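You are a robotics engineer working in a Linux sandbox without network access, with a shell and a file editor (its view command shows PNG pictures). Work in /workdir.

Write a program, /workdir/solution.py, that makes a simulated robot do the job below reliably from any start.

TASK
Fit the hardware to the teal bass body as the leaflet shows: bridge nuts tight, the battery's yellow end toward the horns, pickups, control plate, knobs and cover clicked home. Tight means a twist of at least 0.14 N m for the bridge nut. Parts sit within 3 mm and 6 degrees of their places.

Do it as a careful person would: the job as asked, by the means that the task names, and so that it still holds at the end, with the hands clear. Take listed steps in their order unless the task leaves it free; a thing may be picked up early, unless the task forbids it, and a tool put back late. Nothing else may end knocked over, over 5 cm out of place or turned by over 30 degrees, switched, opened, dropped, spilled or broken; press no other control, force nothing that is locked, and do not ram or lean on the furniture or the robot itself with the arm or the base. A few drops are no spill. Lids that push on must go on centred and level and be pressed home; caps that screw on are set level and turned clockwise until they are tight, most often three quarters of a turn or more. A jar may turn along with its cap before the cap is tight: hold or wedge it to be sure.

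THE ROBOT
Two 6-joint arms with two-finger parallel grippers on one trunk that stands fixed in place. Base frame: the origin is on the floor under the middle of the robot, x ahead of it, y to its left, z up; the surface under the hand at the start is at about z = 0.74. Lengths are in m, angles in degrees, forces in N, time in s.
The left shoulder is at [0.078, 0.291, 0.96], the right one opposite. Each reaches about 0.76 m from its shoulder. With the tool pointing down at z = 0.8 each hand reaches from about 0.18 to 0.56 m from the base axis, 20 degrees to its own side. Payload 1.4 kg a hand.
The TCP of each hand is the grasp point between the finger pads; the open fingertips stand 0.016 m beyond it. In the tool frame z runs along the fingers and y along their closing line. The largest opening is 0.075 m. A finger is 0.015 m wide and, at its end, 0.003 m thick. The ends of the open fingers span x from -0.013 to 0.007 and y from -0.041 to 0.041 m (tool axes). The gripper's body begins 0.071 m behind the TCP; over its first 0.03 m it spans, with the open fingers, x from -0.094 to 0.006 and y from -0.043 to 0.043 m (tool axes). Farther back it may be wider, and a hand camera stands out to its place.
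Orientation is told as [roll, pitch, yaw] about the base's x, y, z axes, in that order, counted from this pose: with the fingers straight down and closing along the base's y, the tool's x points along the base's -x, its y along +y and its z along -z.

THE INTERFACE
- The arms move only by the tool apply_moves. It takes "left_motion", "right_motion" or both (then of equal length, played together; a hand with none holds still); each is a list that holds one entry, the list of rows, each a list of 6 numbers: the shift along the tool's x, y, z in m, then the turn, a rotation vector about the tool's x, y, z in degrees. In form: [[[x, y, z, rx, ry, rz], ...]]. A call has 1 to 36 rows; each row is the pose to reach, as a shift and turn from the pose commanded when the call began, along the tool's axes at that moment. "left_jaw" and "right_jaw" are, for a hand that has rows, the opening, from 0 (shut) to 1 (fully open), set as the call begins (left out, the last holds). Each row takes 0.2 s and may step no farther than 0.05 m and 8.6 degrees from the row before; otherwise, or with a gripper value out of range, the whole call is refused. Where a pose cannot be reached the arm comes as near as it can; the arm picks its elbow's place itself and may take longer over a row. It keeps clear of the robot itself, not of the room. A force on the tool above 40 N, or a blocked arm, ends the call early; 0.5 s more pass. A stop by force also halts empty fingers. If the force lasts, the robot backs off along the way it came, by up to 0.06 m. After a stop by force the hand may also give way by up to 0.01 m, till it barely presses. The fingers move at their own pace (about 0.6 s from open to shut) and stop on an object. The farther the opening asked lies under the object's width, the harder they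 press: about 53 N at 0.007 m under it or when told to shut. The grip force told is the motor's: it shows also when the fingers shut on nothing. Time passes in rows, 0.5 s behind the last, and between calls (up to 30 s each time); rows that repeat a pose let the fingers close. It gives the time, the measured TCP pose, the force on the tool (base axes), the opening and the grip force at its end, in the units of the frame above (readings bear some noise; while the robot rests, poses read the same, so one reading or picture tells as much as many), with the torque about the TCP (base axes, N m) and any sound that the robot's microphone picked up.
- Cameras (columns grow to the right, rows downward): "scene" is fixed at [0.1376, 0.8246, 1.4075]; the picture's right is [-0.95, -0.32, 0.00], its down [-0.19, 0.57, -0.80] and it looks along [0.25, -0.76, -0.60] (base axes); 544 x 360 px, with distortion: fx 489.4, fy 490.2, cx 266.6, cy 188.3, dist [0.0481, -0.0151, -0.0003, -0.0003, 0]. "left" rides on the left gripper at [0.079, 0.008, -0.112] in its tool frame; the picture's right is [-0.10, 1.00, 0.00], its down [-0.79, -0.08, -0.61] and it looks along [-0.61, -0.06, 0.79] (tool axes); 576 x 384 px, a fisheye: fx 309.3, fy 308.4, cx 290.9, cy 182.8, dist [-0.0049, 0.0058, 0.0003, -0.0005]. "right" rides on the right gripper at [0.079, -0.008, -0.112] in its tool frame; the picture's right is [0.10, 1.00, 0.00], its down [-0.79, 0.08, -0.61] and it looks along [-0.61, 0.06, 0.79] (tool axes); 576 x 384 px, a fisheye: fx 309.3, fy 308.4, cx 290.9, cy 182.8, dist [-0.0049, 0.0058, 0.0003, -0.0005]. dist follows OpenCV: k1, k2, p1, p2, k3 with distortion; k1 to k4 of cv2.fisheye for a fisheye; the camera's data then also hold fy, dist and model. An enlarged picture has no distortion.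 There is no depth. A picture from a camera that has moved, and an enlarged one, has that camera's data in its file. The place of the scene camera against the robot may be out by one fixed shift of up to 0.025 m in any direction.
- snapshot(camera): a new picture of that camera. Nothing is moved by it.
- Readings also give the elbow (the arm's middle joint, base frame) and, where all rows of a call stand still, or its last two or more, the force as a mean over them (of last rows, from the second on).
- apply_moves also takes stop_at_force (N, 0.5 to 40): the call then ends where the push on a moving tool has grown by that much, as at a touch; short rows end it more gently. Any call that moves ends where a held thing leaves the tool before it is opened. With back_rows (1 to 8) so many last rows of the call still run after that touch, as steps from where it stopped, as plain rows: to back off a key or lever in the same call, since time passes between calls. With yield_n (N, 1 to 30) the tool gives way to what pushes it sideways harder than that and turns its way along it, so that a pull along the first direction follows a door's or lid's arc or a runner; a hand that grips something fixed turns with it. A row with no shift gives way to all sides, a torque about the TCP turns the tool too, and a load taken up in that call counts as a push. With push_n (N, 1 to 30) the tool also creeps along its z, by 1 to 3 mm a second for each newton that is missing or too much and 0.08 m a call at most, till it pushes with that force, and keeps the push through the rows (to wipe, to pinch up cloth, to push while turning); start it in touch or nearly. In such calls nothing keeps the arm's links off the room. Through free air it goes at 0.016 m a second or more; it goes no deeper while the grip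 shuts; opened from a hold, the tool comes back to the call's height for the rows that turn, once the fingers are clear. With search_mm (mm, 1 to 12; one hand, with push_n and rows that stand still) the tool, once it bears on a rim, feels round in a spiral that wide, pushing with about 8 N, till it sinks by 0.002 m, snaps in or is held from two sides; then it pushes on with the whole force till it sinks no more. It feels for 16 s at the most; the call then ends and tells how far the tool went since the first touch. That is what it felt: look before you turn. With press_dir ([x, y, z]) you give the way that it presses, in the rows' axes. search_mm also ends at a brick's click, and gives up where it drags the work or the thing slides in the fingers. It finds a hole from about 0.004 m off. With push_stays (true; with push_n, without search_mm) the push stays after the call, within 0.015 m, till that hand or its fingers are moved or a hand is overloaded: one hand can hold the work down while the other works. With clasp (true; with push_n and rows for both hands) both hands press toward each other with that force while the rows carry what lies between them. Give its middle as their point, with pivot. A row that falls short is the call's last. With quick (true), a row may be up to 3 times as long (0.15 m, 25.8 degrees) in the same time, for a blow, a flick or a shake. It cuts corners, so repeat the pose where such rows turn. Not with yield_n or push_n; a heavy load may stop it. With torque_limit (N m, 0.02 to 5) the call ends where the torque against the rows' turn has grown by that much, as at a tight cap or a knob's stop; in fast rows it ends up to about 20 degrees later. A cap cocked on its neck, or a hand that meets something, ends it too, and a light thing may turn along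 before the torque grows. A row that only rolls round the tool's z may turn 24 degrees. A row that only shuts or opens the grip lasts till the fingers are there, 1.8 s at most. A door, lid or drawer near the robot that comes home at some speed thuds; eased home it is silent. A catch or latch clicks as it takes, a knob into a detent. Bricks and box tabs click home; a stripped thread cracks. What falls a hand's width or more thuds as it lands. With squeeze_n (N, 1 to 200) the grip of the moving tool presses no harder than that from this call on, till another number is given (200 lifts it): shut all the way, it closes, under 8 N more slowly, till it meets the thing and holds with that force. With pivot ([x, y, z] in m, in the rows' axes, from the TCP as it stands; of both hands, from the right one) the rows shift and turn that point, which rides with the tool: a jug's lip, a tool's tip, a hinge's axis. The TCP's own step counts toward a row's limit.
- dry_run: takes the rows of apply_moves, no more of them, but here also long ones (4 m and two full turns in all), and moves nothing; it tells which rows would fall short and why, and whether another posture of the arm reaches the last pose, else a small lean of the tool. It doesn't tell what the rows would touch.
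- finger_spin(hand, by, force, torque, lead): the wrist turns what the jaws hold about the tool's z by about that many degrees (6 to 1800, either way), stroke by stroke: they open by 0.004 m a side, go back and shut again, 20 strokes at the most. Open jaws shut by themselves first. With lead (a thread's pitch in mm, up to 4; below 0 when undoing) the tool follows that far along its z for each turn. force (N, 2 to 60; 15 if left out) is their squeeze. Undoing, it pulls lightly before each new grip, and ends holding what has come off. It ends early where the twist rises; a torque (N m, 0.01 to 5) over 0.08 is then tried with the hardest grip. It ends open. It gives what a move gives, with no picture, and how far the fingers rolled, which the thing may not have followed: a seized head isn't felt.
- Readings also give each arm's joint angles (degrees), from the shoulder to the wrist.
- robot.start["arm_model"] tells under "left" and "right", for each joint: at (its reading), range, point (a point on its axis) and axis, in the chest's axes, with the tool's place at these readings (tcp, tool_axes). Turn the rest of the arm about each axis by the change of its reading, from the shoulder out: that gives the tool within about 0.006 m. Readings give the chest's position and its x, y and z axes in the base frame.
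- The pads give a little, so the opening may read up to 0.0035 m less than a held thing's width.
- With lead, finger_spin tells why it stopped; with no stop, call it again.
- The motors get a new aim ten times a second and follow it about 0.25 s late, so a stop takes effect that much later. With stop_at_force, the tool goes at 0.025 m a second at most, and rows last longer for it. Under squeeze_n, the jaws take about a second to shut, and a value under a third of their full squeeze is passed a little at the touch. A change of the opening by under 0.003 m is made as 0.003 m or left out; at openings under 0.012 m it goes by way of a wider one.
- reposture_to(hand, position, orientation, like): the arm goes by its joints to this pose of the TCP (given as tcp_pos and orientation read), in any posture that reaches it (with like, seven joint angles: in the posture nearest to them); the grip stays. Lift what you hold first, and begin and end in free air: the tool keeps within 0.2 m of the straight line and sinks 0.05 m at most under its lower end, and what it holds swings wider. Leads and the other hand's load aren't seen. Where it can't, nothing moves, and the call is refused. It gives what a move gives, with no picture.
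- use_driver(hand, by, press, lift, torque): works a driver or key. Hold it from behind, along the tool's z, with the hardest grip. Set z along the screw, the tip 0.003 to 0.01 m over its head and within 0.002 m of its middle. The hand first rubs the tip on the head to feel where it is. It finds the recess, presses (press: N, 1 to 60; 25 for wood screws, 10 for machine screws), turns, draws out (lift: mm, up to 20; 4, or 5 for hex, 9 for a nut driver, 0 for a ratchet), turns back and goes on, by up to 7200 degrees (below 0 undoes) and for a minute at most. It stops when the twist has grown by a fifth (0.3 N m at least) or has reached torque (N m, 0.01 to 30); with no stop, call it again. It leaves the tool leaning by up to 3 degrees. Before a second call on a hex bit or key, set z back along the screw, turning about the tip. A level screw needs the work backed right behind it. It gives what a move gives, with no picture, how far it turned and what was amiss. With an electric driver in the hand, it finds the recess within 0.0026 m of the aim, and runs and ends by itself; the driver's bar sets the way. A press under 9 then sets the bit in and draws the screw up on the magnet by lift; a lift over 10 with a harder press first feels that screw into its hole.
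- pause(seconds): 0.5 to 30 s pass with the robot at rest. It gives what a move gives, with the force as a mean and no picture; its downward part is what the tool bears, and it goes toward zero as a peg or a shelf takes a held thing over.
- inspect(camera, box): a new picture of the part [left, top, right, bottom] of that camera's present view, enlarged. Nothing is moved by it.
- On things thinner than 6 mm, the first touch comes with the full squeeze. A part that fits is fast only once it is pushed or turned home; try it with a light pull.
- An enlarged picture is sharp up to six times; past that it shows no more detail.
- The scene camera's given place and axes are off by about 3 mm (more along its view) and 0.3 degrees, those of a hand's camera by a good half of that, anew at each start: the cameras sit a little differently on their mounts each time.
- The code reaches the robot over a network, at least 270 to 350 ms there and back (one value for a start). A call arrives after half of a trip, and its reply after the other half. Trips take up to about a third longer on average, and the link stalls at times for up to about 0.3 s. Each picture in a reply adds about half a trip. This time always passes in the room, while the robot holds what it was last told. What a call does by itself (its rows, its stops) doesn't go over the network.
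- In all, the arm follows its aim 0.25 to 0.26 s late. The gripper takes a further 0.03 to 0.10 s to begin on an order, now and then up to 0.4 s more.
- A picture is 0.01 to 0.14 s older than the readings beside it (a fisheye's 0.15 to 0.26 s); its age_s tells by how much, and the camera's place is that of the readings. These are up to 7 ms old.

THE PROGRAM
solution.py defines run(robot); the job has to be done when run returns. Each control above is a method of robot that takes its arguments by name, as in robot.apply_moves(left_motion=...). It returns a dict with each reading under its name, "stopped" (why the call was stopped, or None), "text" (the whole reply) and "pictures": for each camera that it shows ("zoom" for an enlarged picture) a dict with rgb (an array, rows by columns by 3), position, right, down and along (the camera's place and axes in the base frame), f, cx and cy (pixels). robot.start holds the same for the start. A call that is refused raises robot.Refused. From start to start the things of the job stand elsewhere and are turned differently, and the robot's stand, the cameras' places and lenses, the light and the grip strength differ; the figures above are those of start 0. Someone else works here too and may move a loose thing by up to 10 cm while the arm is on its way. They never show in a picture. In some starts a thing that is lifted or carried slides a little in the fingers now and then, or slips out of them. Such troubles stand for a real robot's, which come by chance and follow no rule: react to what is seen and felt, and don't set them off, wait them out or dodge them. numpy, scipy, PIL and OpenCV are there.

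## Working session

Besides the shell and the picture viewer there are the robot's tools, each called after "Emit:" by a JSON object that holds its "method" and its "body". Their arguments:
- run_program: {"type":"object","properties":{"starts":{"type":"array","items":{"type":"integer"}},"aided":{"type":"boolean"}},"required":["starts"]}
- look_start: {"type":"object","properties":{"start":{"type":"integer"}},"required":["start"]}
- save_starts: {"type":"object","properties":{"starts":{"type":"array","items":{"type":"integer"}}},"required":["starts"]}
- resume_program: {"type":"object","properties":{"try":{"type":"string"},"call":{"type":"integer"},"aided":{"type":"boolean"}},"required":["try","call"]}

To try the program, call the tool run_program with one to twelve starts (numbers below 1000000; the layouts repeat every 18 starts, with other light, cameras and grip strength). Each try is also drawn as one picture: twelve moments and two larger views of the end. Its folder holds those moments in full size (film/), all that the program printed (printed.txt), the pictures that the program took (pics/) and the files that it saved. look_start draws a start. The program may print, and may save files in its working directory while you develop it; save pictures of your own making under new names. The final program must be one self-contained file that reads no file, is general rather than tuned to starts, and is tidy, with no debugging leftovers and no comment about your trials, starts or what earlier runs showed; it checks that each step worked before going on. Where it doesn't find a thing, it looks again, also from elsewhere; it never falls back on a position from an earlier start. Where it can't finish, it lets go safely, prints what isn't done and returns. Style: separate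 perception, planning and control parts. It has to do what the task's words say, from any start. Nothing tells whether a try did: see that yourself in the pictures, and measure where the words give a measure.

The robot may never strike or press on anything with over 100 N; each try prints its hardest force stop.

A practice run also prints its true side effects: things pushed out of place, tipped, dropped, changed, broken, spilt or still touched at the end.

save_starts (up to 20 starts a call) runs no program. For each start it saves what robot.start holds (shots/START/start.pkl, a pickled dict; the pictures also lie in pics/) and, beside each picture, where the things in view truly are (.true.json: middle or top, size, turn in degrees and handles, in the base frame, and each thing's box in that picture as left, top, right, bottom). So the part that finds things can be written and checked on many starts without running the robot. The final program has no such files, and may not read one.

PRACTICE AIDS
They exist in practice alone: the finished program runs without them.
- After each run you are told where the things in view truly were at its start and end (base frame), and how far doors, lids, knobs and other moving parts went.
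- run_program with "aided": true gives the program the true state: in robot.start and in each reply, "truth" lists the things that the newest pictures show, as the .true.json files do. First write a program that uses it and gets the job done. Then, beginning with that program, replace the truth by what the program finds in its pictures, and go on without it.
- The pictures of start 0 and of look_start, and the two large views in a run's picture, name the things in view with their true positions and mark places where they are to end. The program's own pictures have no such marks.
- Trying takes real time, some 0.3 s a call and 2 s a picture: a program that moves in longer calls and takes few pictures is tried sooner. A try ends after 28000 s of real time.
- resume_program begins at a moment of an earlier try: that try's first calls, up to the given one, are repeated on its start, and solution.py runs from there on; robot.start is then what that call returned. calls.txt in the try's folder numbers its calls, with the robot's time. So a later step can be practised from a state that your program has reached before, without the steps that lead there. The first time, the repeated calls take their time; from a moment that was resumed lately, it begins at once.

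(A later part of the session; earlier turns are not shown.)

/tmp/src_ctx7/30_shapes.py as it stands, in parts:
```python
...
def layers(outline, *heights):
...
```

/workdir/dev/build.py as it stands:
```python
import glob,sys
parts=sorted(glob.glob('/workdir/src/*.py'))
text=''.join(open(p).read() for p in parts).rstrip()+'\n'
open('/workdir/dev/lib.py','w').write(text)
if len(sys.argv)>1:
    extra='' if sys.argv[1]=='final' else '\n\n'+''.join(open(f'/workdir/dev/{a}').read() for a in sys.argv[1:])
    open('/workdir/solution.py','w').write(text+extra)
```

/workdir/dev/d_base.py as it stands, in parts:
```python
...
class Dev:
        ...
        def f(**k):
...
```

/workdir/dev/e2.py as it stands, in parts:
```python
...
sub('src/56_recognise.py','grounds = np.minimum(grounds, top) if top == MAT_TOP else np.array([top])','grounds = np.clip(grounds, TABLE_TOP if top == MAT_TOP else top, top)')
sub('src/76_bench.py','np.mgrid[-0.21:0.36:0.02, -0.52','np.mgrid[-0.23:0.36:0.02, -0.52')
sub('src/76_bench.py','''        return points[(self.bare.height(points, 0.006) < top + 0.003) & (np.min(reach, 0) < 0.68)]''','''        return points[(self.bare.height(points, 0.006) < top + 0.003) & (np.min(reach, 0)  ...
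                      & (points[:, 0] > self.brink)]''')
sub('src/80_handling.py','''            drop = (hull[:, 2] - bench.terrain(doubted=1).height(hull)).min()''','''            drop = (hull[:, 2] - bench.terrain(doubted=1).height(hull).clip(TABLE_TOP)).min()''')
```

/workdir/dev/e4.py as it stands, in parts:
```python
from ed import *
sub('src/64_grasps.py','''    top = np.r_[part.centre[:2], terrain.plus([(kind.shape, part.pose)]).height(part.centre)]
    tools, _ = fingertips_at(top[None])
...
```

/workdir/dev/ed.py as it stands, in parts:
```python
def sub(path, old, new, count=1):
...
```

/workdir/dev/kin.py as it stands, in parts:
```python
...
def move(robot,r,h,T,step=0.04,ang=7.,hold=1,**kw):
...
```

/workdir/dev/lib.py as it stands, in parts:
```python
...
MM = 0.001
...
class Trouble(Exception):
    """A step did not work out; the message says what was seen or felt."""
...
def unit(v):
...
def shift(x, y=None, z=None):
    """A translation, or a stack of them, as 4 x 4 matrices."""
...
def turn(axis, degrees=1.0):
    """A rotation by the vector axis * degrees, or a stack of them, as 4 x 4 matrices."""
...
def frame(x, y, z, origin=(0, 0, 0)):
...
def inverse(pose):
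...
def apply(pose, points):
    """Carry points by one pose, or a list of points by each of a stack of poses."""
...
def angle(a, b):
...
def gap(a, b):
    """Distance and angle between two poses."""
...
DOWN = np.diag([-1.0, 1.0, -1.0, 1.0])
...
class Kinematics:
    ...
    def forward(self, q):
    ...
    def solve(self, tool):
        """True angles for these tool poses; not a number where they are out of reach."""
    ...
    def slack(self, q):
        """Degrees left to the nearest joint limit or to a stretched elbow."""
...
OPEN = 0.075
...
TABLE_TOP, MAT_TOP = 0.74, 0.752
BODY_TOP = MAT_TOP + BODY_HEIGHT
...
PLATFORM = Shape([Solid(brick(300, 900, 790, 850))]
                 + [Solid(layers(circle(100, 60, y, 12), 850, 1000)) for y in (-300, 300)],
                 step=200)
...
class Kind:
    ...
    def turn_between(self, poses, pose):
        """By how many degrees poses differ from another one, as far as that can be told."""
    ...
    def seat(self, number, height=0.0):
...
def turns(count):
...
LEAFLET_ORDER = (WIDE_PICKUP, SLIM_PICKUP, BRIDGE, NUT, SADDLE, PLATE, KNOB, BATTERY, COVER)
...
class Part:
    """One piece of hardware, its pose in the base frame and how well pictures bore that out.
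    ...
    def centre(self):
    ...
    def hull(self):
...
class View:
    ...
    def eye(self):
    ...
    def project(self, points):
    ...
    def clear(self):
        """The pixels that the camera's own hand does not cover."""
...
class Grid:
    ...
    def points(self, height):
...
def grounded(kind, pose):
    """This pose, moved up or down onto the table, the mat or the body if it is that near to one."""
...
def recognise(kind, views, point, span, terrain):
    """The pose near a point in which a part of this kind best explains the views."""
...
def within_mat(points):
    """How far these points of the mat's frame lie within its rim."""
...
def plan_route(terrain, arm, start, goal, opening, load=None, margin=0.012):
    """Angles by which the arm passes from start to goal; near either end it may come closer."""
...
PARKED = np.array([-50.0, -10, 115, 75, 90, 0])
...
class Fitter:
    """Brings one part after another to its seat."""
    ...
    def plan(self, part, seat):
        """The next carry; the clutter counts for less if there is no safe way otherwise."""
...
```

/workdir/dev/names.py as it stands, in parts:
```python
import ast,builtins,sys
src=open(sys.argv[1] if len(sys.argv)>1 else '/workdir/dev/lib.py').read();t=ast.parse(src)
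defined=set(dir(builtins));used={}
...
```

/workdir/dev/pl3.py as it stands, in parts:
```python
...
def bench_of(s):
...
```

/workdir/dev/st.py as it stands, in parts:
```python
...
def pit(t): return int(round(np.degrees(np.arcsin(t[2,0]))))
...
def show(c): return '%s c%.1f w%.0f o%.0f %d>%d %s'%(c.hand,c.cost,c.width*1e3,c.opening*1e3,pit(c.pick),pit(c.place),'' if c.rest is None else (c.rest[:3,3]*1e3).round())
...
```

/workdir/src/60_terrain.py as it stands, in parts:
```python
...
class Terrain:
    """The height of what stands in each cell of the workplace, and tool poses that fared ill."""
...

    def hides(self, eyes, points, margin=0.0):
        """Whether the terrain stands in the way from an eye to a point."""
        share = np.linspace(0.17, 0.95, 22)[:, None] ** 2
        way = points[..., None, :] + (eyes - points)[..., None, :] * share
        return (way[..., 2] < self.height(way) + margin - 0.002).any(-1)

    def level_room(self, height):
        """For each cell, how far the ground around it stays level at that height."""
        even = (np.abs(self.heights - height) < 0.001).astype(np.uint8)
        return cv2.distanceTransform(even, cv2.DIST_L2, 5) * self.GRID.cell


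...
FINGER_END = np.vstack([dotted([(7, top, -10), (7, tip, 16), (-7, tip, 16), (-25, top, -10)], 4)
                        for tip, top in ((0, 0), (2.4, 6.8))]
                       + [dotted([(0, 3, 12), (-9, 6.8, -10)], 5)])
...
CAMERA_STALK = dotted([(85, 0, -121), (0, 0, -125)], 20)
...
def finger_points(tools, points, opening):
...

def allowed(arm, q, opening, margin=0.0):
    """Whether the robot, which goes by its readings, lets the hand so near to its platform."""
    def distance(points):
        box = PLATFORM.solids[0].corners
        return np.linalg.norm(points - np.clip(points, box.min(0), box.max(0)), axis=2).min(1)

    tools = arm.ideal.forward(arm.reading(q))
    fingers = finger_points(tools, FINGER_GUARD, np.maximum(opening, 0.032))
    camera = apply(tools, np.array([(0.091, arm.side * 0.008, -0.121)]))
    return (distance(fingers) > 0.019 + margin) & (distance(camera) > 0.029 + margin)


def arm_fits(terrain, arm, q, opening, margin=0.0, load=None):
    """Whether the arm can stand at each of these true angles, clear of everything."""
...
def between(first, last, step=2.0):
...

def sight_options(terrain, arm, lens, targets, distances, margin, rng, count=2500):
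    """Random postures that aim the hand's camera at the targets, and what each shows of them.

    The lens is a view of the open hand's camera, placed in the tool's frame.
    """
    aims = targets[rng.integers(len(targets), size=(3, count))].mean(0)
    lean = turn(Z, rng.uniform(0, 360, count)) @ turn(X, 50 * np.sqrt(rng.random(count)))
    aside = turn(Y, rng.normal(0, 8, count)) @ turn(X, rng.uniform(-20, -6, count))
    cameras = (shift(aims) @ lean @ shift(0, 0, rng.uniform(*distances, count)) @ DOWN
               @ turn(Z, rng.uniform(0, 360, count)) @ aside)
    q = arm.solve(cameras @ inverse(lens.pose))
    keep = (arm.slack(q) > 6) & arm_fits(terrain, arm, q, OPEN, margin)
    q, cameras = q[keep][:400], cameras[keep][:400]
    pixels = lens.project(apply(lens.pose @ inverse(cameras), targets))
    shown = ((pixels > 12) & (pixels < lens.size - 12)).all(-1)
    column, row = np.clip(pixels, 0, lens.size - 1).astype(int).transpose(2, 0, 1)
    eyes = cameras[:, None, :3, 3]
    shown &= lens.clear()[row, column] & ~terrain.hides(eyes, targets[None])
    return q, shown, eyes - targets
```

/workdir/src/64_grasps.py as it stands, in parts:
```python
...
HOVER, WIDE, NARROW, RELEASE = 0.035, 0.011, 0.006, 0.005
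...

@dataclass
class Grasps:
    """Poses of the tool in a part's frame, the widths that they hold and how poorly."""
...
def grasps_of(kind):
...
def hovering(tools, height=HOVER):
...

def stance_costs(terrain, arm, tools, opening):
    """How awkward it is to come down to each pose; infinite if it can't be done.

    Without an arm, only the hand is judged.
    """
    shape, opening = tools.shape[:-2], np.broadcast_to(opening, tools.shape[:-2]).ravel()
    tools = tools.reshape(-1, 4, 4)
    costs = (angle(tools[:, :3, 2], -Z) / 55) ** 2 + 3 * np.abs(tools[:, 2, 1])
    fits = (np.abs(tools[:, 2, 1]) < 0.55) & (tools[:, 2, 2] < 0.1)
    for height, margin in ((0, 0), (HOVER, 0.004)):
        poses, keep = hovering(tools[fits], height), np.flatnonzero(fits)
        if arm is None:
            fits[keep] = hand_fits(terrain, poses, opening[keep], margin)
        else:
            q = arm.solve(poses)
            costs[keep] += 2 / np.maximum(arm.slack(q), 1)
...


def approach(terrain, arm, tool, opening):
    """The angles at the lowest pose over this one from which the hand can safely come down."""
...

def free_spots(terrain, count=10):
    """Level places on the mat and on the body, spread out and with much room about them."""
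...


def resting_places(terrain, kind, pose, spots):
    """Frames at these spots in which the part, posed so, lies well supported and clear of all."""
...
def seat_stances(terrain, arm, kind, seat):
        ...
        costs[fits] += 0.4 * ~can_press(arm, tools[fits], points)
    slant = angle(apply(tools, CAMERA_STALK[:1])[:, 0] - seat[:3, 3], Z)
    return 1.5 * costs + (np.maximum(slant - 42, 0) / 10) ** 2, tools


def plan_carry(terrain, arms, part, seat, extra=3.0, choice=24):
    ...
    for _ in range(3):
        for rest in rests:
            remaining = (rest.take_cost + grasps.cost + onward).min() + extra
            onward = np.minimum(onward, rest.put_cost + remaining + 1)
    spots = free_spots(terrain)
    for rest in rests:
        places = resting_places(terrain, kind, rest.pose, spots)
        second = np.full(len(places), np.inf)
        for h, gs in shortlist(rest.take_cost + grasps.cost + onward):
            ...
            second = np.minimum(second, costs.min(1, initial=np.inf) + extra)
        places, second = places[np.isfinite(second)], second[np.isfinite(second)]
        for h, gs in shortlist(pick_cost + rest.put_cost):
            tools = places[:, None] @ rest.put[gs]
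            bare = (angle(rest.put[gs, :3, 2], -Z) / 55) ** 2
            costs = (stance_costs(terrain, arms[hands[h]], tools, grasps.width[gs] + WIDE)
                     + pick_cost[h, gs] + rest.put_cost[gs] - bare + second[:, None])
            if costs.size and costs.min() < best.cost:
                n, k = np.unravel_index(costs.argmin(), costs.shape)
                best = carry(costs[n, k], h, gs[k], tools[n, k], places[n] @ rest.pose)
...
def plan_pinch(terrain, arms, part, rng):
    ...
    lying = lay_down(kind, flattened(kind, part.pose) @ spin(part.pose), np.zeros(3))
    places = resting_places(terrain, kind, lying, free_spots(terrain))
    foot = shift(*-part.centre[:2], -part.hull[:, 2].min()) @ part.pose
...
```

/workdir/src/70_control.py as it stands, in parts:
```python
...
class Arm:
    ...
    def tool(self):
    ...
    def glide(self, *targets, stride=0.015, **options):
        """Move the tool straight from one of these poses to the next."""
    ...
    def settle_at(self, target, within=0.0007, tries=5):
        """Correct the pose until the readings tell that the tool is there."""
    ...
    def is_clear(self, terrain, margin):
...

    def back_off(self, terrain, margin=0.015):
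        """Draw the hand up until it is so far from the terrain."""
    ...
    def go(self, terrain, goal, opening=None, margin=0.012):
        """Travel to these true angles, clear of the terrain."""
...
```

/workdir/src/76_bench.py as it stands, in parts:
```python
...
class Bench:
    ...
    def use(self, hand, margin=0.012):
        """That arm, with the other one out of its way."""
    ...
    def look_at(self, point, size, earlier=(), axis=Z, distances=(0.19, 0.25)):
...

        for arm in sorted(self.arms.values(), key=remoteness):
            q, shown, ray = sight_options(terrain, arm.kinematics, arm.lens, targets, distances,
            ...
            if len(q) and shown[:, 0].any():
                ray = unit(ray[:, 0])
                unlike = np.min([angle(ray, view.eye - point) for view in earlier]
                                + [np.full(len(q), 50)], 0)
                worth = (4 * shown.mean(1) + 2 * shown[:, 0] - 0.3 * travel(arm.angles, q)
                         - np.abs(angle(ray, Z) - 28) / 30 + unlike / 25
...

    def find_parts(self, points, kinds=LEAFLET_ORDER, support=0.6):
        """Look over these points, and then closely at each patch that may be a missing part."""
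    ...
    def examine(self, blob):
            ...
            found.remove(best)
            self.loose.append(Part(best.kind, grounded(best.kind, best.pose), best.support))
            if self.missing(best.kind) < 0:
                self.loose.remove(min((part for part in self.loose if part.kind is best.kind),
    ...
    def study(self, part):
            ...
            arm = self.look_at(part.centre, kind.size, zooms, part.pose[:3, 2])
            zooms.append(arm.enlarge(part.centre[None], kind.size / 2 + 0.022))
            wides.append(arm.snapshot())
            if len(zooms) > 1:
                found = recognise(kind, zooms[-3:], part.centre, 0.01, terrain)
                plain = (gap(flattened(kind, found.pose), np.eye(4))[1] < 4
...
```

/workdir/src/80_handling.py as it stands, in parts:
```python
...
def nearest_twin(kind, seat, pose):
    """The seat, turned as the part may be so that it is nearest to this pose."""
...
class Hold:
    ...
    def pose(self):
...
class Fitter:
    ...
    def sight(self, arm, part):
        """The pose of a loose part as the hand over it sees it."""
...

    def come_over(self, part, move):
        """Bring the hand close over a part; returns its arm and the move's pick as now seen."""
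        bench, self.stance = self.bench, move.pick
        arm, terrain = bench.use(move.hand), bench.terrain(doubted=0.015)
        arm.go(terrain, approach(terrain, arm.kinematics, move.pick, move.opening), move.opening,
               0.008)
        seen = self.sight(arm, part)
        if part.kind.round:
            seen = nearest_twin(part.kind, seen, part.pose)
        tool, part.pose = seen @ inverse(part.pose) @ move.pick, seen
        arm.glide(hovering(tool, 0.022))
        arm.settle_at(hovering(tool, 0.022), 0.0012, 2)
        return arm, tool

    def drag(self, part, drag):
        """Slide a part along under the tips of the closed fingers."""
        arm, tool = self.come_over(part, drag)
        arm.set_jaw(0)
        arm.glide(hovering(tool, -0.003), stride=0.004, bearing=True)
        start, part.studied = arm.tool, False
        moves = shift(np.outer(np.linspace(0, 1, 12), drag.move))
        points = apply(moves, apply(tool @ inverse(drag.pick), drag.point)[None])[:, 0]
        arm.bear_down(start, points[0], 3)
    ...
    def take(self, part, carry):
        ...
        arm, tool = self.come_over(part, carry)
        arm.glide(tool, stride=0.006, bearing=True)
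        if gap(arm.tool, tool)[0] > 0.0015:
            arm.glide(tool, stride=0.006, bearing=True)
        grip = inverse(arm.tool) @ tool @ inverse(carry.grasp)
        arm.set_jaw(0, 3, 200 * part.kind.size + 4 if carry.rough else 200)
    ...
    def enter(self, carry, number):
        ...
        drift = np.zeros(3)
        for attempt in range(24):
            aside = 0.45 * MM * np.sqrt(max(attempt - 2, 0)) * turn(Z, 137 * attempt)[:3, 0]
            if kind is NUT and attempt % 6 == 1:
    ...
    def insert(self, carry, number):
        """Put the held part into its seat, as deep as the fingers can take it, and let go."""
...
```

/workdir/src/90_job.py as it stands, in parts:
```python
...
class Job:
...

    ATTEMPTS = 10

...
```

```bash
cd /workdir/dev && export OMP_NUM_THREADS=1 && cat > /tmp/e1.py <<'EOF'
import sys;sys.path.insert(0,'/workdir/dev')
from ed import *
T='src/60_terrain.py'
between(T,'    def hides(self, eyes','    def level_room','''    def hides(self, eyes, points, margin=0.0):
        """Whether the terrain stands in the way from an eye to a point; tall things count wider."""
        share = np.linspace(0.17, 0.95, 26)[:, None] ** 2
        way = points[..., None, :] + (eyes - points)[..., None, :] * share
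        wide = self.height(way, 0.006)
        heights = np.where(wide > BODY_TOP + 0.05, wide, self.height(way))
        return (way[..., 2] < heights + margin - 0.002).any(-1)

''')
between(T,'def allowed(','    tools = arm.ideal','''def allowed(arm, q, opening, margin=0.0):
    """Whether the robot, which goes by its readings, lets the hand so near to its own body."""
    def distance(points):
        box = PLATFORM.solids[0].corners
        to_box = np.linalg.norm(points - np.clip(points, box.min(0), box.max(0)), axis=2)
        aside, above = np.linalg.norm((points - arm.base)[..., :2], axis=2), points[..., 2] - 1.0
        return np.minimum(to_box, np.hypot((aside - 0.058).clip(0), above.clip(0))).min(1)

''')
between(T,'def sight_options(',None,'''def in_sight(terrain, arm, lens, q, targets):
    """Which targets the open hand's camera shows at each of these angles, and the rays to it.

    The lens is a view of that camera, placed in the tool's frame.
    """
    tools = arm.forward(q)
    pixels = lens.project(apply(inverse(tools), targets))
    shown = ((pixels > 12) & (pixels < lens.size - 12)).all(-1)
    column, row = np.clip(pixels, 0, lens.size - 1).astype(int).transpose(2, 0, 1)
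    eyes = apply(tools, lens.eye[None])
    return shown & lens.clear()[row, column] & ~terrain.hides(eyes, targets[None]), eyes - targets


def sight_options(terrain, arm, lens, targets, distances, margin, rng, count=2500):
    """Random postures that aim the hand's camera at the targets, and what each shows of them."""
    aims = targets[rng.integers(len(targets), size=(3, count))].mean(0)
    lean = turn(Z, rng.uniform(0, 360, count)) @ turn(X, 50 * np.sqrt(rng.random(count)))
    aside = turn(Y, rng.normal(0, 8, count)) @ turn(X, rng.uniform(-20, -6, count))
    cameras = (shift(aims) @ lean @ shift(0, 0, rng.uniform(*distances, count)) @ DOWN
               @ turn(Z, rng.uniform(0, 360, count)) @ aside)
    q = arm.solve(cameras @ inverse(lens.pose))
    q = q[(arm.slack(q) > 6) & arm_fits(terrain, arm, q, OPEN, margin)][:400]
    return q, *in_sight(terrain, arm, lens, q, targets)


def vantage(terrain, arm, lens, q, targets, rng):
    """If the targets are hidden at these angles, the nearest ones at which they show."""
    if terrain.hides(apply(arm.forward(q), lens.eye), targets).mean() < 0.2:
        return None
    tries = q + rng.normal(size=(8000, 6)) * rng.uniform(2, 20, (8000, 1))
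    tries = tries[(arm.slack(tries) > 4) & arm_fits(terrain, arm, tries, OPEN, 0.012)]
    shown, rays = in_sight(terrain, arm, lens, tries, targets)
    costs = (np.linalg.norm(tries - q, axis=1) + 150 * (1 - shown.mean(1))
             + 200 * np.linalg.norm(rays[:, 0], axis=1))
    return tries[costs.argmin()] if len(tries) else None


''')
G='src/64_grasps.py'
sub(G,'''    costs = (angle(tools[:, :3, 2], -Z) / 55) ** 2 + 3 * np.abs(tools[:, 2, 1])
''','''    costs = lean_costs(tools) + 3 * np.abs(tools[:, 2, 1])
''')
sub(G,'''def stance_costs(''','''def lean_costs(tools):
    lean = angle(tools[..., :3, 2], -Z)
    return (lean / 55) ** 2 + np.maximum(lean - 60, 0) / 8


def stance_costs(''')
between(G,'def free_spots(','@dataclass\nclass Carry','''def resting_places(terrain, kind, pose, count=4):
    """Frames in which the part, posed so, lies well supported and clear of everything.

    For each heading there are some on either side of the mat and some on the body, spread out,
    with much room about them and in easy reach.
    """
    skin = apply(pose, np.vstack([kind.shape.hull, kind.shape.skin]))
    feet = skin[skin[:, 2] < 0.001] * 1.1 + 0.003 * unit(skin[skin[:, 2] < 0.001])
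    places = []
    for height, sides in ((MAT_TOP, (1, -1)), (BODY_TOP, (0,))):
        room = terrain.level_room(height)[::6, ::6]
        spots, room = Terrain.GRID.points(height)[::6, ::6][room > 0.016], room[room > 0.016]
        worth = np.minimum(room, 0.06) - 0.15 * np.hypot(spots[:, 0] - 0.38, 0.4 * spots[:, 1])
        for tries in shift(spots) @ turns(24)[:, None]:
            fits = (terrain.height(apply(tries, skin[::3]), 0.01) < height + 0.001).all(1)
            fits[fits] = (terrain.height(apply(tries[fits], feet)) > height - 0.001).all(1)
            for side in sides:
                left = fits & (side * spots[:, 1] >= 0)
                for _ in range(count):
                    if left.any():
                        best = np.flatnonzero(left)[worth[left].argmax()]
                        left &= np.linalg.norm(spots - spots[best], axis=1) > 0.06
                        places.append(tries[best])
    return np.array(places).reshape(-1, 4, 4)


''')
sub(G,'''    spots = free_spots(terrain)
    for rest in rests:
        places = resting_places(terrain, kind, rest.pose, spots)
''','''    for rest in rests:
        places = resting_places(terrain, kind, rest.pose)
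''')
sub(G,'''lying, free_spots(terrain))''','''lying)''')
sub(G,'''            bare = (angle(rest.put[gs, :3, 2], -Z) / 55) ** 2
            costs = (stance_costs(terrain, arms[hands[h]], tools, grasps.width[gs] + WIDE)
                     + pick_cost[h, gs] + rest.put_cost[gs] - bare + second[:, None])
''','''            costs = (stance_costs(terrain, arms[hands[h]], tools, grasps.width[gs] + WIDE)
                     + pick_cost[h, gs] + rest.put_cost[gs] - lean_costs(rest.put[gs])
                     + second[:, None])
''')
sub(G,'''        places, second = places[np.isfinite(second)], second[np.isfinite(second)]
''','''        unmoved = (np.linalg.norm((places[:, :3, 3] - part.centre)[:, :2], axis=1) / 0.08
                   + kind.turn_between(places @ rest.pose, part.pose) / 60)
        second += 3 * np.exp(-unmoved ** 2)
        places, second = places[np.isfinite(second)], second[np.isfinite(second)]
''')
sub(G,'''onward = np.minimum(onward, rest.put_cost + remaining + 1)''','''onward = np.minimum(onward, rest.put_cost + remaining + 2)''')
sub(G,'''    slant = angle(apply(tools, CAMERA_STALK[:1])[:, 0] - seat[:3, 3], Z)
    return 1.5 * costs + (np.maximum(slant - 42, 0) / 10) ** 2, tools''','''    slant = angle(apply(tools, CAMERA_STALK[:1])[:, 0] - seat[:3, 3], Z)
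    costs += (np.maximum(slant - 42, 0) / 12) ** 2 + (grasps_of(kind).width > 0.055)
    return 1.5 * costs, tools''')
C='src/70_control.py'
between(C,'    def back_off(','    def go(','''    def descend(self, tool):
        """Come straight down to a pose, step by step, as long as nothing holds the hand up."""
        height = max((self.tool - tool)[2, 3], MM)
        for left in np.linspace(height, 0, 2 + int(height / 0.028))[1:]:
            self.glide(hovering(tool, left), stride=0.006, bearing=True)
            if gap(self.tool, hovering(tool, left))[0] > 0.007:
                raise Trouble(f"the {self.hand} hand is held up on its way down")
        if gap(self.tool, tool)[0] > 0.0015:
            self.glide(tool, stride=0.006, bearing=True)

    def back_off(self, terrain, margin=0.015):
        """Draw the hand up until it is so far from the terrain."""
        for _ in range(4):
            if self.is_clear(terrain, margin):
                break
            tools = np.array([hovering(self.tool, 0.025), self.tool @ shift(0, 0, -0.025),
                              shift(0.018, 0, 0.018) @ self.tool])
            q = self.kinematics.solve(tools)
            worth = (np.minimum(self.kinematics.slack(q), 2.5)
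                     + allowed(self.kinematics, np.nan_to_num(q), self.opening))
            with suppress(Trouble):
                self.glide(tools[worth.argmax()])

''')
B='src/76_bench.py'
between(B,'        for arm in sorted(self.arms.values(), key=remoteness):','                ray = unit(ray[:, 0])','''        for (margin, count, least), arm in product(((0.035, 2500, 6), (0.02, 25000, 1)),
                                                   sorted(self.arms.values(), key=remoteness)):
            q, shown, ray = sight_options(terrain, arm.kinematics, arm.lens, targets, distances,
                                          margin, self.rng, count)
            if (shown[:, 0] & (shown.mean(1) > 0.3 + least / 15)).sum() >= least:
''')
sub(B,'worth = (4 * shown.mean(1)','worth = (8 * shown.mean(1)')
sub(B,'kinds=LEAFLET_ORDER, support=0.6','kinds=LEAFLET_ORDER, support=0.5')
sub(B,'''            self.loose.append(Part(best.kind, grounded(best.kind, best.pose), best.support))
''','''            astray = max(-within_mat(apply(inverse(self.mat), best.pose[:3, 3])) - 0.03, 0)
            self.loose.append(Part(best.kind, grounded(best.kind, best.pose),
                                   max(best.support - 2 * astray, 0.1)))
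''')
sub(B,'''found = recognise(kind, zooms[-3:], part.centre, 0.01, terrain)''','''found = recognise(kind, zooms[-3:], part.centre, max(0.01, kind.size / 4), terrain)''')
sub(B,'''kind.size / 2 + 0.022))''','''0.6 * kind.size + 0.019))''')
H='src/80_handling.py'
between(H,'    def come_over(','    def drag(','''    def come_over(self, part, move):
        """Bring the hand close over a part; returns its arm and the move's pick as now seen."""
        bench, self.stance = self.bench, move.pick
        arm, terrain = bench.use(move.hand), bench.terrain(doubted=0.015)
        over = approach(terrain, arm.kinematics, move.pick, move.opening)
        top = layers(part.hull[:, :2], part.hull[:, 2].max())
        aside = vantage(terrain, arm.kinematics, arm.lens, over, top, bench.rng)
        arm.go(terrain, *((over, move.opening) if aside is None else (aside, OPEN)), 0.008)
        seen = self.sight(arm, part)
        if part.kind.round:
            seen = nearest_twin(part.kind, seen, part.pose)
        tool, part.pose = seen @ inverse(part.pose) @ move.pick, seen
        if aside is not None:
            arm.go(terrain, approach(terrain, arm.kinematics, tool, move.opening), move.opening,
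                   0.008)
        tips = finger_points(tool[None], FINGER_END, move.opening)[0, :, 2].min()
        above = hovering(tool, max(part.hull[:, 2].max() - tips + 0.005, 0.022))
        arm.glide(above)
        arm.settle_at(above, 0.0012, 2)
        return arm, tool

''')
sub(H,'''        arm.glide(tool, stride=0.006, bearing=True)
        if gap(arm.tool, tool)[0] > 0.0015:
            arm.glide(tool, stride=0.006, bearing=True)
''','''        arm.descend(tool)
''')
sub(H,'range(24):\n            aside = 0.45','range(20):\n            aside = 0.5')
sub('src/90_job.py','ATTEMPTS = 10','ATTEMPTS = 15')
EOF
python3 /tmp/e1.py && python3 build.py && python3 names.py; grep -n "def layers" -A6 ../src/30_shapes.py; grep -n "def lay_down" -A12 ../src/*.py; grep -n "def grounded" -A14 ../src/*.py; grep -n "class Grid" -A28 ../src/*.py | cut -d- -f3-
```

```text
undefined {}
unused []
unused attrs []
long [610, 614, 973, 1109, 1113, 1161, 1284, 1397, 1580, 2098, 2111, 2113, 2637, 2677, 2733]
27:def layers(outline, *heights):
28-    return np.vstack([np.c_[outline, np.full(len(outline), z)] for z in heights])
29-
30-
31-def brick(length, width, low, high, radius=0.0, x=0.0, y=0.0):
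32-    """Core of a box whose edges are all rounded by that radius."""
33-    outline = rounded(length - 2 * radius, width - 2 * radius, 0, x, y)
../src/56_recognise.py:72:def lay_down(kind, attitude, place):
../src/56_recognise.py-73-    """The pose of a part that lies in this attitude with its middle over a point of the ground."""
../src/56_recognise.py-74-    lowest = apply(attitude, kind.shape.hull - kind.middle)[:, 2].min()
../src/56_recognise.py-75-    return shift(place - lowest * Z) @ attitude @ shift(-kind.middle)
../src/56_recognise.py-76-
../src/56_recognise.py-77-
../src/56_recognise.py-78-def grounded(kind, pose):
../src/56_recognise.py-79-    """This pose, moved up or down onto the table, the mat or the body if it is that near to one."""
../src/56_recognise.py-80-    drops = apply(pose, kind.shape.hull)[:, 2].min() - np.array([TABLE_TOP, MAT_TOP, BODY_TOP])
../src/56_recognise.py-81-    drop = min(drops, key=abs)
../src/56_recognise.py-82-    return shift(0, 0, -drop) @ pose if abs(drop) < 0.005 or drops[0] < 0 else pose
../src/56_recognise.py-83-
../src/56_recognise.py-84-
../src/56_recognise.py:78:def grounded(kind, pose):
../src/56_recognise.py-79-    """This pose, moved up or down onto the table, the mat or the body if it is that near to one."""
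../src/56_recognise.py-80-    drops = apply(pose, kind.shape.hull)[:, 2].min() - np.array([TABLE_TOP, MAT_TOP, BODY_TOP])
../src/56_recognise.py-81-    drop = min(drops, key=abs)
../src/56_recognise.py-82-    return shift(0, 0, -drop) @ pose if abs(drop) < 0.005 or drops[0] < 0 else pose
../src/56_recognise.py-83-
../src/56_recognise.py-84-
../src/56_recognise.py-85-def scan_poses(maps, kind, choices, span, ground, count, apart):
../src/56_recognise.py-86-    """The best of these attitudes, so many degrees apart, each as a pose for every edge map."""
../src/56_recognise.py-87-    tries = []
../src/56_recognise.py-88-    for attitude in choices:
../src/56_recognise.py-89-        pose = lay_down(kind, attitude, ground * Z)
../src/56_recognise.py-90-        middle, total, poses = apply(pose, kind.middle), 0.0, []
../src/56_recognise.py-91-        for edges in maps:
../src/56_recognise.py-92-            ray = edges.centre - edges.view.eye
../src/54_body.py:5:class Grid:
    """Square cells over the workplace; rows run along the base's x."""

    LOW, HIGH = np.array([-0.3, -0.9]), np.array([1.1, 0.9])

    def __init__(self, cell):
        self.cell = cell
        self.shape = tuple(np.round((self.HIGH - self.LOW) / cell).astype(int))

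    def place(self, index):
        return self.LOW + (np.asarray(index) + 0.5) * self.cell

    def index(self, points):
        cells = ((points[..., :2] - self.LOW) / self.cell).astype(int)
        return tuple(np.clip(cells[..., k], 0, self.shape[k] - 1) for k in (0, 1))

    def points(self, height):
        places = self.place(np.stack(np.indices(self.shape), -1))
        return np.concatenate([places, np.full(self.shape + (1,), height)], -1)

    def fill(self, image, outline, value):
        cells = (outline[:, :2] - self.LOW) / self.cell - 0.5
        cv2.fillPoly(image, [np.round(cells[:, ::-1] * 16).astype(np.int32)], value, shift=4)

    def lay_out(self, view, image, height):
        """An image of that view spread over the level at this height; zero where unseen."""
        points = self.points(height)
        ahead = (points - view.eye) @ view.pose[:3, 2] > 0.03
        pixels = np.where(ahead[..., None], view.project(points), -9).astype(np.float32)
```

```bash
cd /workdir/dev && export OMP_NUM_THREADS=1 && (python3 pl3.py 0 1 2 3 4 5 6 7 8 > /tmp/p1.txt 2>&1 & python3 pl3.py 9 10 11 12 13 14 15 16 17 > /tmp/p2.txt 2>&1; wait; cat /tmp/p1.txt /tmp/p2.txt | cut -c1-220)
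```

```text
0* 47s: 
1* 36s: 
2* 23s: battery c[ 557 -427] T27: r6/4.4 w32 -19>-23 (2s)
3* 27s: knob[ 281 -383] T0: rR2/2.0 w20 3>3 M, r2/1.2 w19 0>0 (9s)
4* 20s: slim pick[ 395 -201] T88: r14/1.6 w32 -45>45 B, l7/1.3 w20 45>-45 B, l1/1.1 w20 0>0 (6s)
     control p[ 422 -272] T76: r11/4.2 w46 31>-45 B, l2/1.9 w46 -15>-15 (1s)
5* 35s: wide pick[ 647 -369] T0: rR4/3.7 w41 -3>-3 M, r2/1.5 w36 -15>-15 (3s)
     control p[ 479 -331] T78: r17/1.5 w22 7>7 M, l9/3.0 w46 -56>22 M, l2/1.9 w46 -15>-15 (3s)
6* 21s: 
7* 29s: saddle[167 157] T89: lR4/3.9 w21 3>3 M, l8/2.2 w14 -53>29 M, l1/1.1 w16 -8>-8 (13s)
8* 33s: slim pick[ 274 -503] T90: r14/1.2 w32 30>-60 B, r7/1.5 w20 -52>38 M, r1/1.1 w20 0>0 (5s)
     saddle[220 -56] T89: rR3/2.8 w17 -5>-5 M, r8/2.5 w16 -52>34 M, r1/1.1 w16 -8>-8 (12s)
     saddle[509 419] T97: l15/1.6 w20 20>-7 M, l8/1.4 w14 30>-52 M, l2/1.1 w16 -8>-8 (5s)
9* 50s: slim pick[ 219 -218] T116: rR2/2.2 w35 0>0 M, r14/1.6 w32 -45>45 B, l7/1.3 w20 45>-45 B, r1/1.1 w20 0>0 (16s)
     saddle[211  77] T88: l14/1.1 w20 1>0 M, l8/2.5 w16 -52>34 M, l1/1.1 w16 -8>-8 (8s)
     saddle[287 342] T179: l16/1.5 w14 30>-52 B, r8/1.4 w14 30>-52 M, l1/1.1 w16 -8>-8 (7s)
10* 29s: slim pick[ 506 -398] T88: r14/1.1 w32 37>-53 B, r6/5.0 w20 -75>15 (6s)
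11* 27s: control p[ 599 -408] T78: r17/1.8 w22 -7>-7 M, r9/3.0 w46 -56>22 M, r2/1.9 w46 -15>-15 (3s)
     battery[ 701 -333] T0: rR3/3.3 w49 -47>-47 M, r10/3.6 w48 -38>-37 (5s)
12* 24s: battery[ 678 -250] T0: rR3/3.4 w48 -38>-38 M, r6/0.6 w17 -8>-8 B, l2/1.1 w17 15>15 (5s)
13* 25s: 
14* 20s: saddle[179 149] T90: l14/1.0 w14 0>0 M, l8/1.4 w14 30>-52 M, l1/1.1 w16 -8>-8 (6s)
15* 22s: saddle[172 375] T0: lR2/2.3 w20 12>12 M, l1/1.1 w16 -7>-8 (6s)
16 36s: 
17 26s: bridge[213 326] T0: lR2/2.3 w49 10>10 M, l6/1.2 w48 7>7 M, l1/1.2 w48 8>8 (5s)
```

```bash
cd /workdir/dev && export OMP_NUM_THREADS=1 && cat > pl8.py <<'EOF'
from pl3 import *
for s,xy in ((7,(167,157)),(14,(179,149)),(15,(172,375)),(8,(220,-56)),(9,(211,77)),(17,(213,326))):
    b=bench_of(s);f=Fitter(b);p=min(b.loose,key=lambda p:np.linalg.norm(p.centre[:2]*1e3-xy))
    c=f.plan(p,b.body@p.kind.seat(0));arm=b.arms[c.hand];K=arm.kinematics;T=b.terrain(doubted=.015)
    over=approach(T,K,c.pick,c.opening);top=layers(p.hull[:,:2],p.hull[:,2].max());t0=time.time()
    v=vantage(T,K,arm.lens,over,top,b.rng);print(s,show(c),'over',over.round(),(K.forward(over)[:3,3]*1e3).round(),'v',v,time.time()-t0)
    if v is not None:
        sh,r=in_sight(T,K,arm.lens,v[None],top);print('   ',sh.mean(),r[0,0]*1e3,(K.forward(v)[:3,3]*1e3).round(),pit(K.forward(v)),[w and len(w) for w in (plan_route(T,K,v,over,c.opening,None,m) for m in (.008,.0027))],[w and len(w) for w in (plan_route(T,K,PARKED,v,OPEN,None,m) for m in (.008,.0027))])
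    for count,m in ((2500,.035),(25000,.02)):
        pt=p.centre;tg=pt+np.array(list(product((0,-1,1),(0,-1,1),[0])))*p.kind.size/3;tg[:,2]=np.clip(T.height(tg),pt[2]+.004,pt[2]+.05)
        q,sh,r=sight_options(T,K,arm.lens,tg,(.19,.25),m,b.rng,count);print('   look',len(q),sh[:,0].sum(),(sh.mean(1)>.7).sum(),(sh.mean(1)>.99).sum())
EOF
python3 pl8.py
```

```text
7 left c3.9 w21 o38 2>2 [301. 291. 760.] over [ 38.  -4. 146.  37.  84.  34.] [174. 164. 830.] v [ 30.28   7.19 133.64  41.18  80.93  33.17] 0.16721177101135254
    1.0 [ -3.25  19.98 201.81] [224. 148. 838.] 6 [2, 2] [2, 2]
   look 2 2 2 2
   look 341 326 310 297
14 left c8.1 w14 o25 0>0 [412. 195. 760.] over [ 42.   6. 142.  33.  90.  52.] [179. 149. 810.] v [ 34.67   7.47 136.77  30.86  87.19  54.4 ] 0.16682934761047363
    1.0 [-42.73 -37.23 177.53] [229. 133. 822.] -1 [2, 2] [2, 2]
   look 8 7 7 7
   look 400 384 372 356
15 left c2.3 w20 o38 12>12 [337. 121. 792.] over [-19.   5. 150.  35.  96. -30.] [172. 375. 800.] v [-17.02   8.05 145.76  28.54  97.13 -29.41] 0.1582798957824707
    1.0 [-20.81  15.19 156.64] [224. 390. 795.] 5 [2, 2] [2, 2]
   look 32 32 32 29
   look 400 389 378 360
8 right c2.8 w17 o37 -5>-5 [ 368. -340.  759.] over [ 57.  24. 121.  34.  95.  34.] [208. -58. 798.] v None 0.0028672218322753906
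   look 22 22 22 22
   look 400 390 378 364
9 left c9.0 w20 o31 1>0 [404. 128. 799.] over [ 59.  26. 119.  37.  89. -29.] [213.  77. 795.] v None 0.004148721694946289
   look 29 28 28 27
   look 400 387 376 364
17 left c2.3 w49 o67 10>10 [293. 345. 752.] over [ -7.  10. 140.  40.  90.  -6.] [213. 326. 809.] v [ -6.93  10.33 138.96  39.59  90.65  -5.87] 1.030825138092041
    0.75 [ 10.02 -14.21 169.07] [222. 326. 809.] 9 [2, 2] [2, 2]
   look 96 93 83 20
   look 400 381 337 86
```

```bash
cd /workdir
python3 dev/build.py d_base.py d_log.py d_run.py
```

```text
(no output)
```

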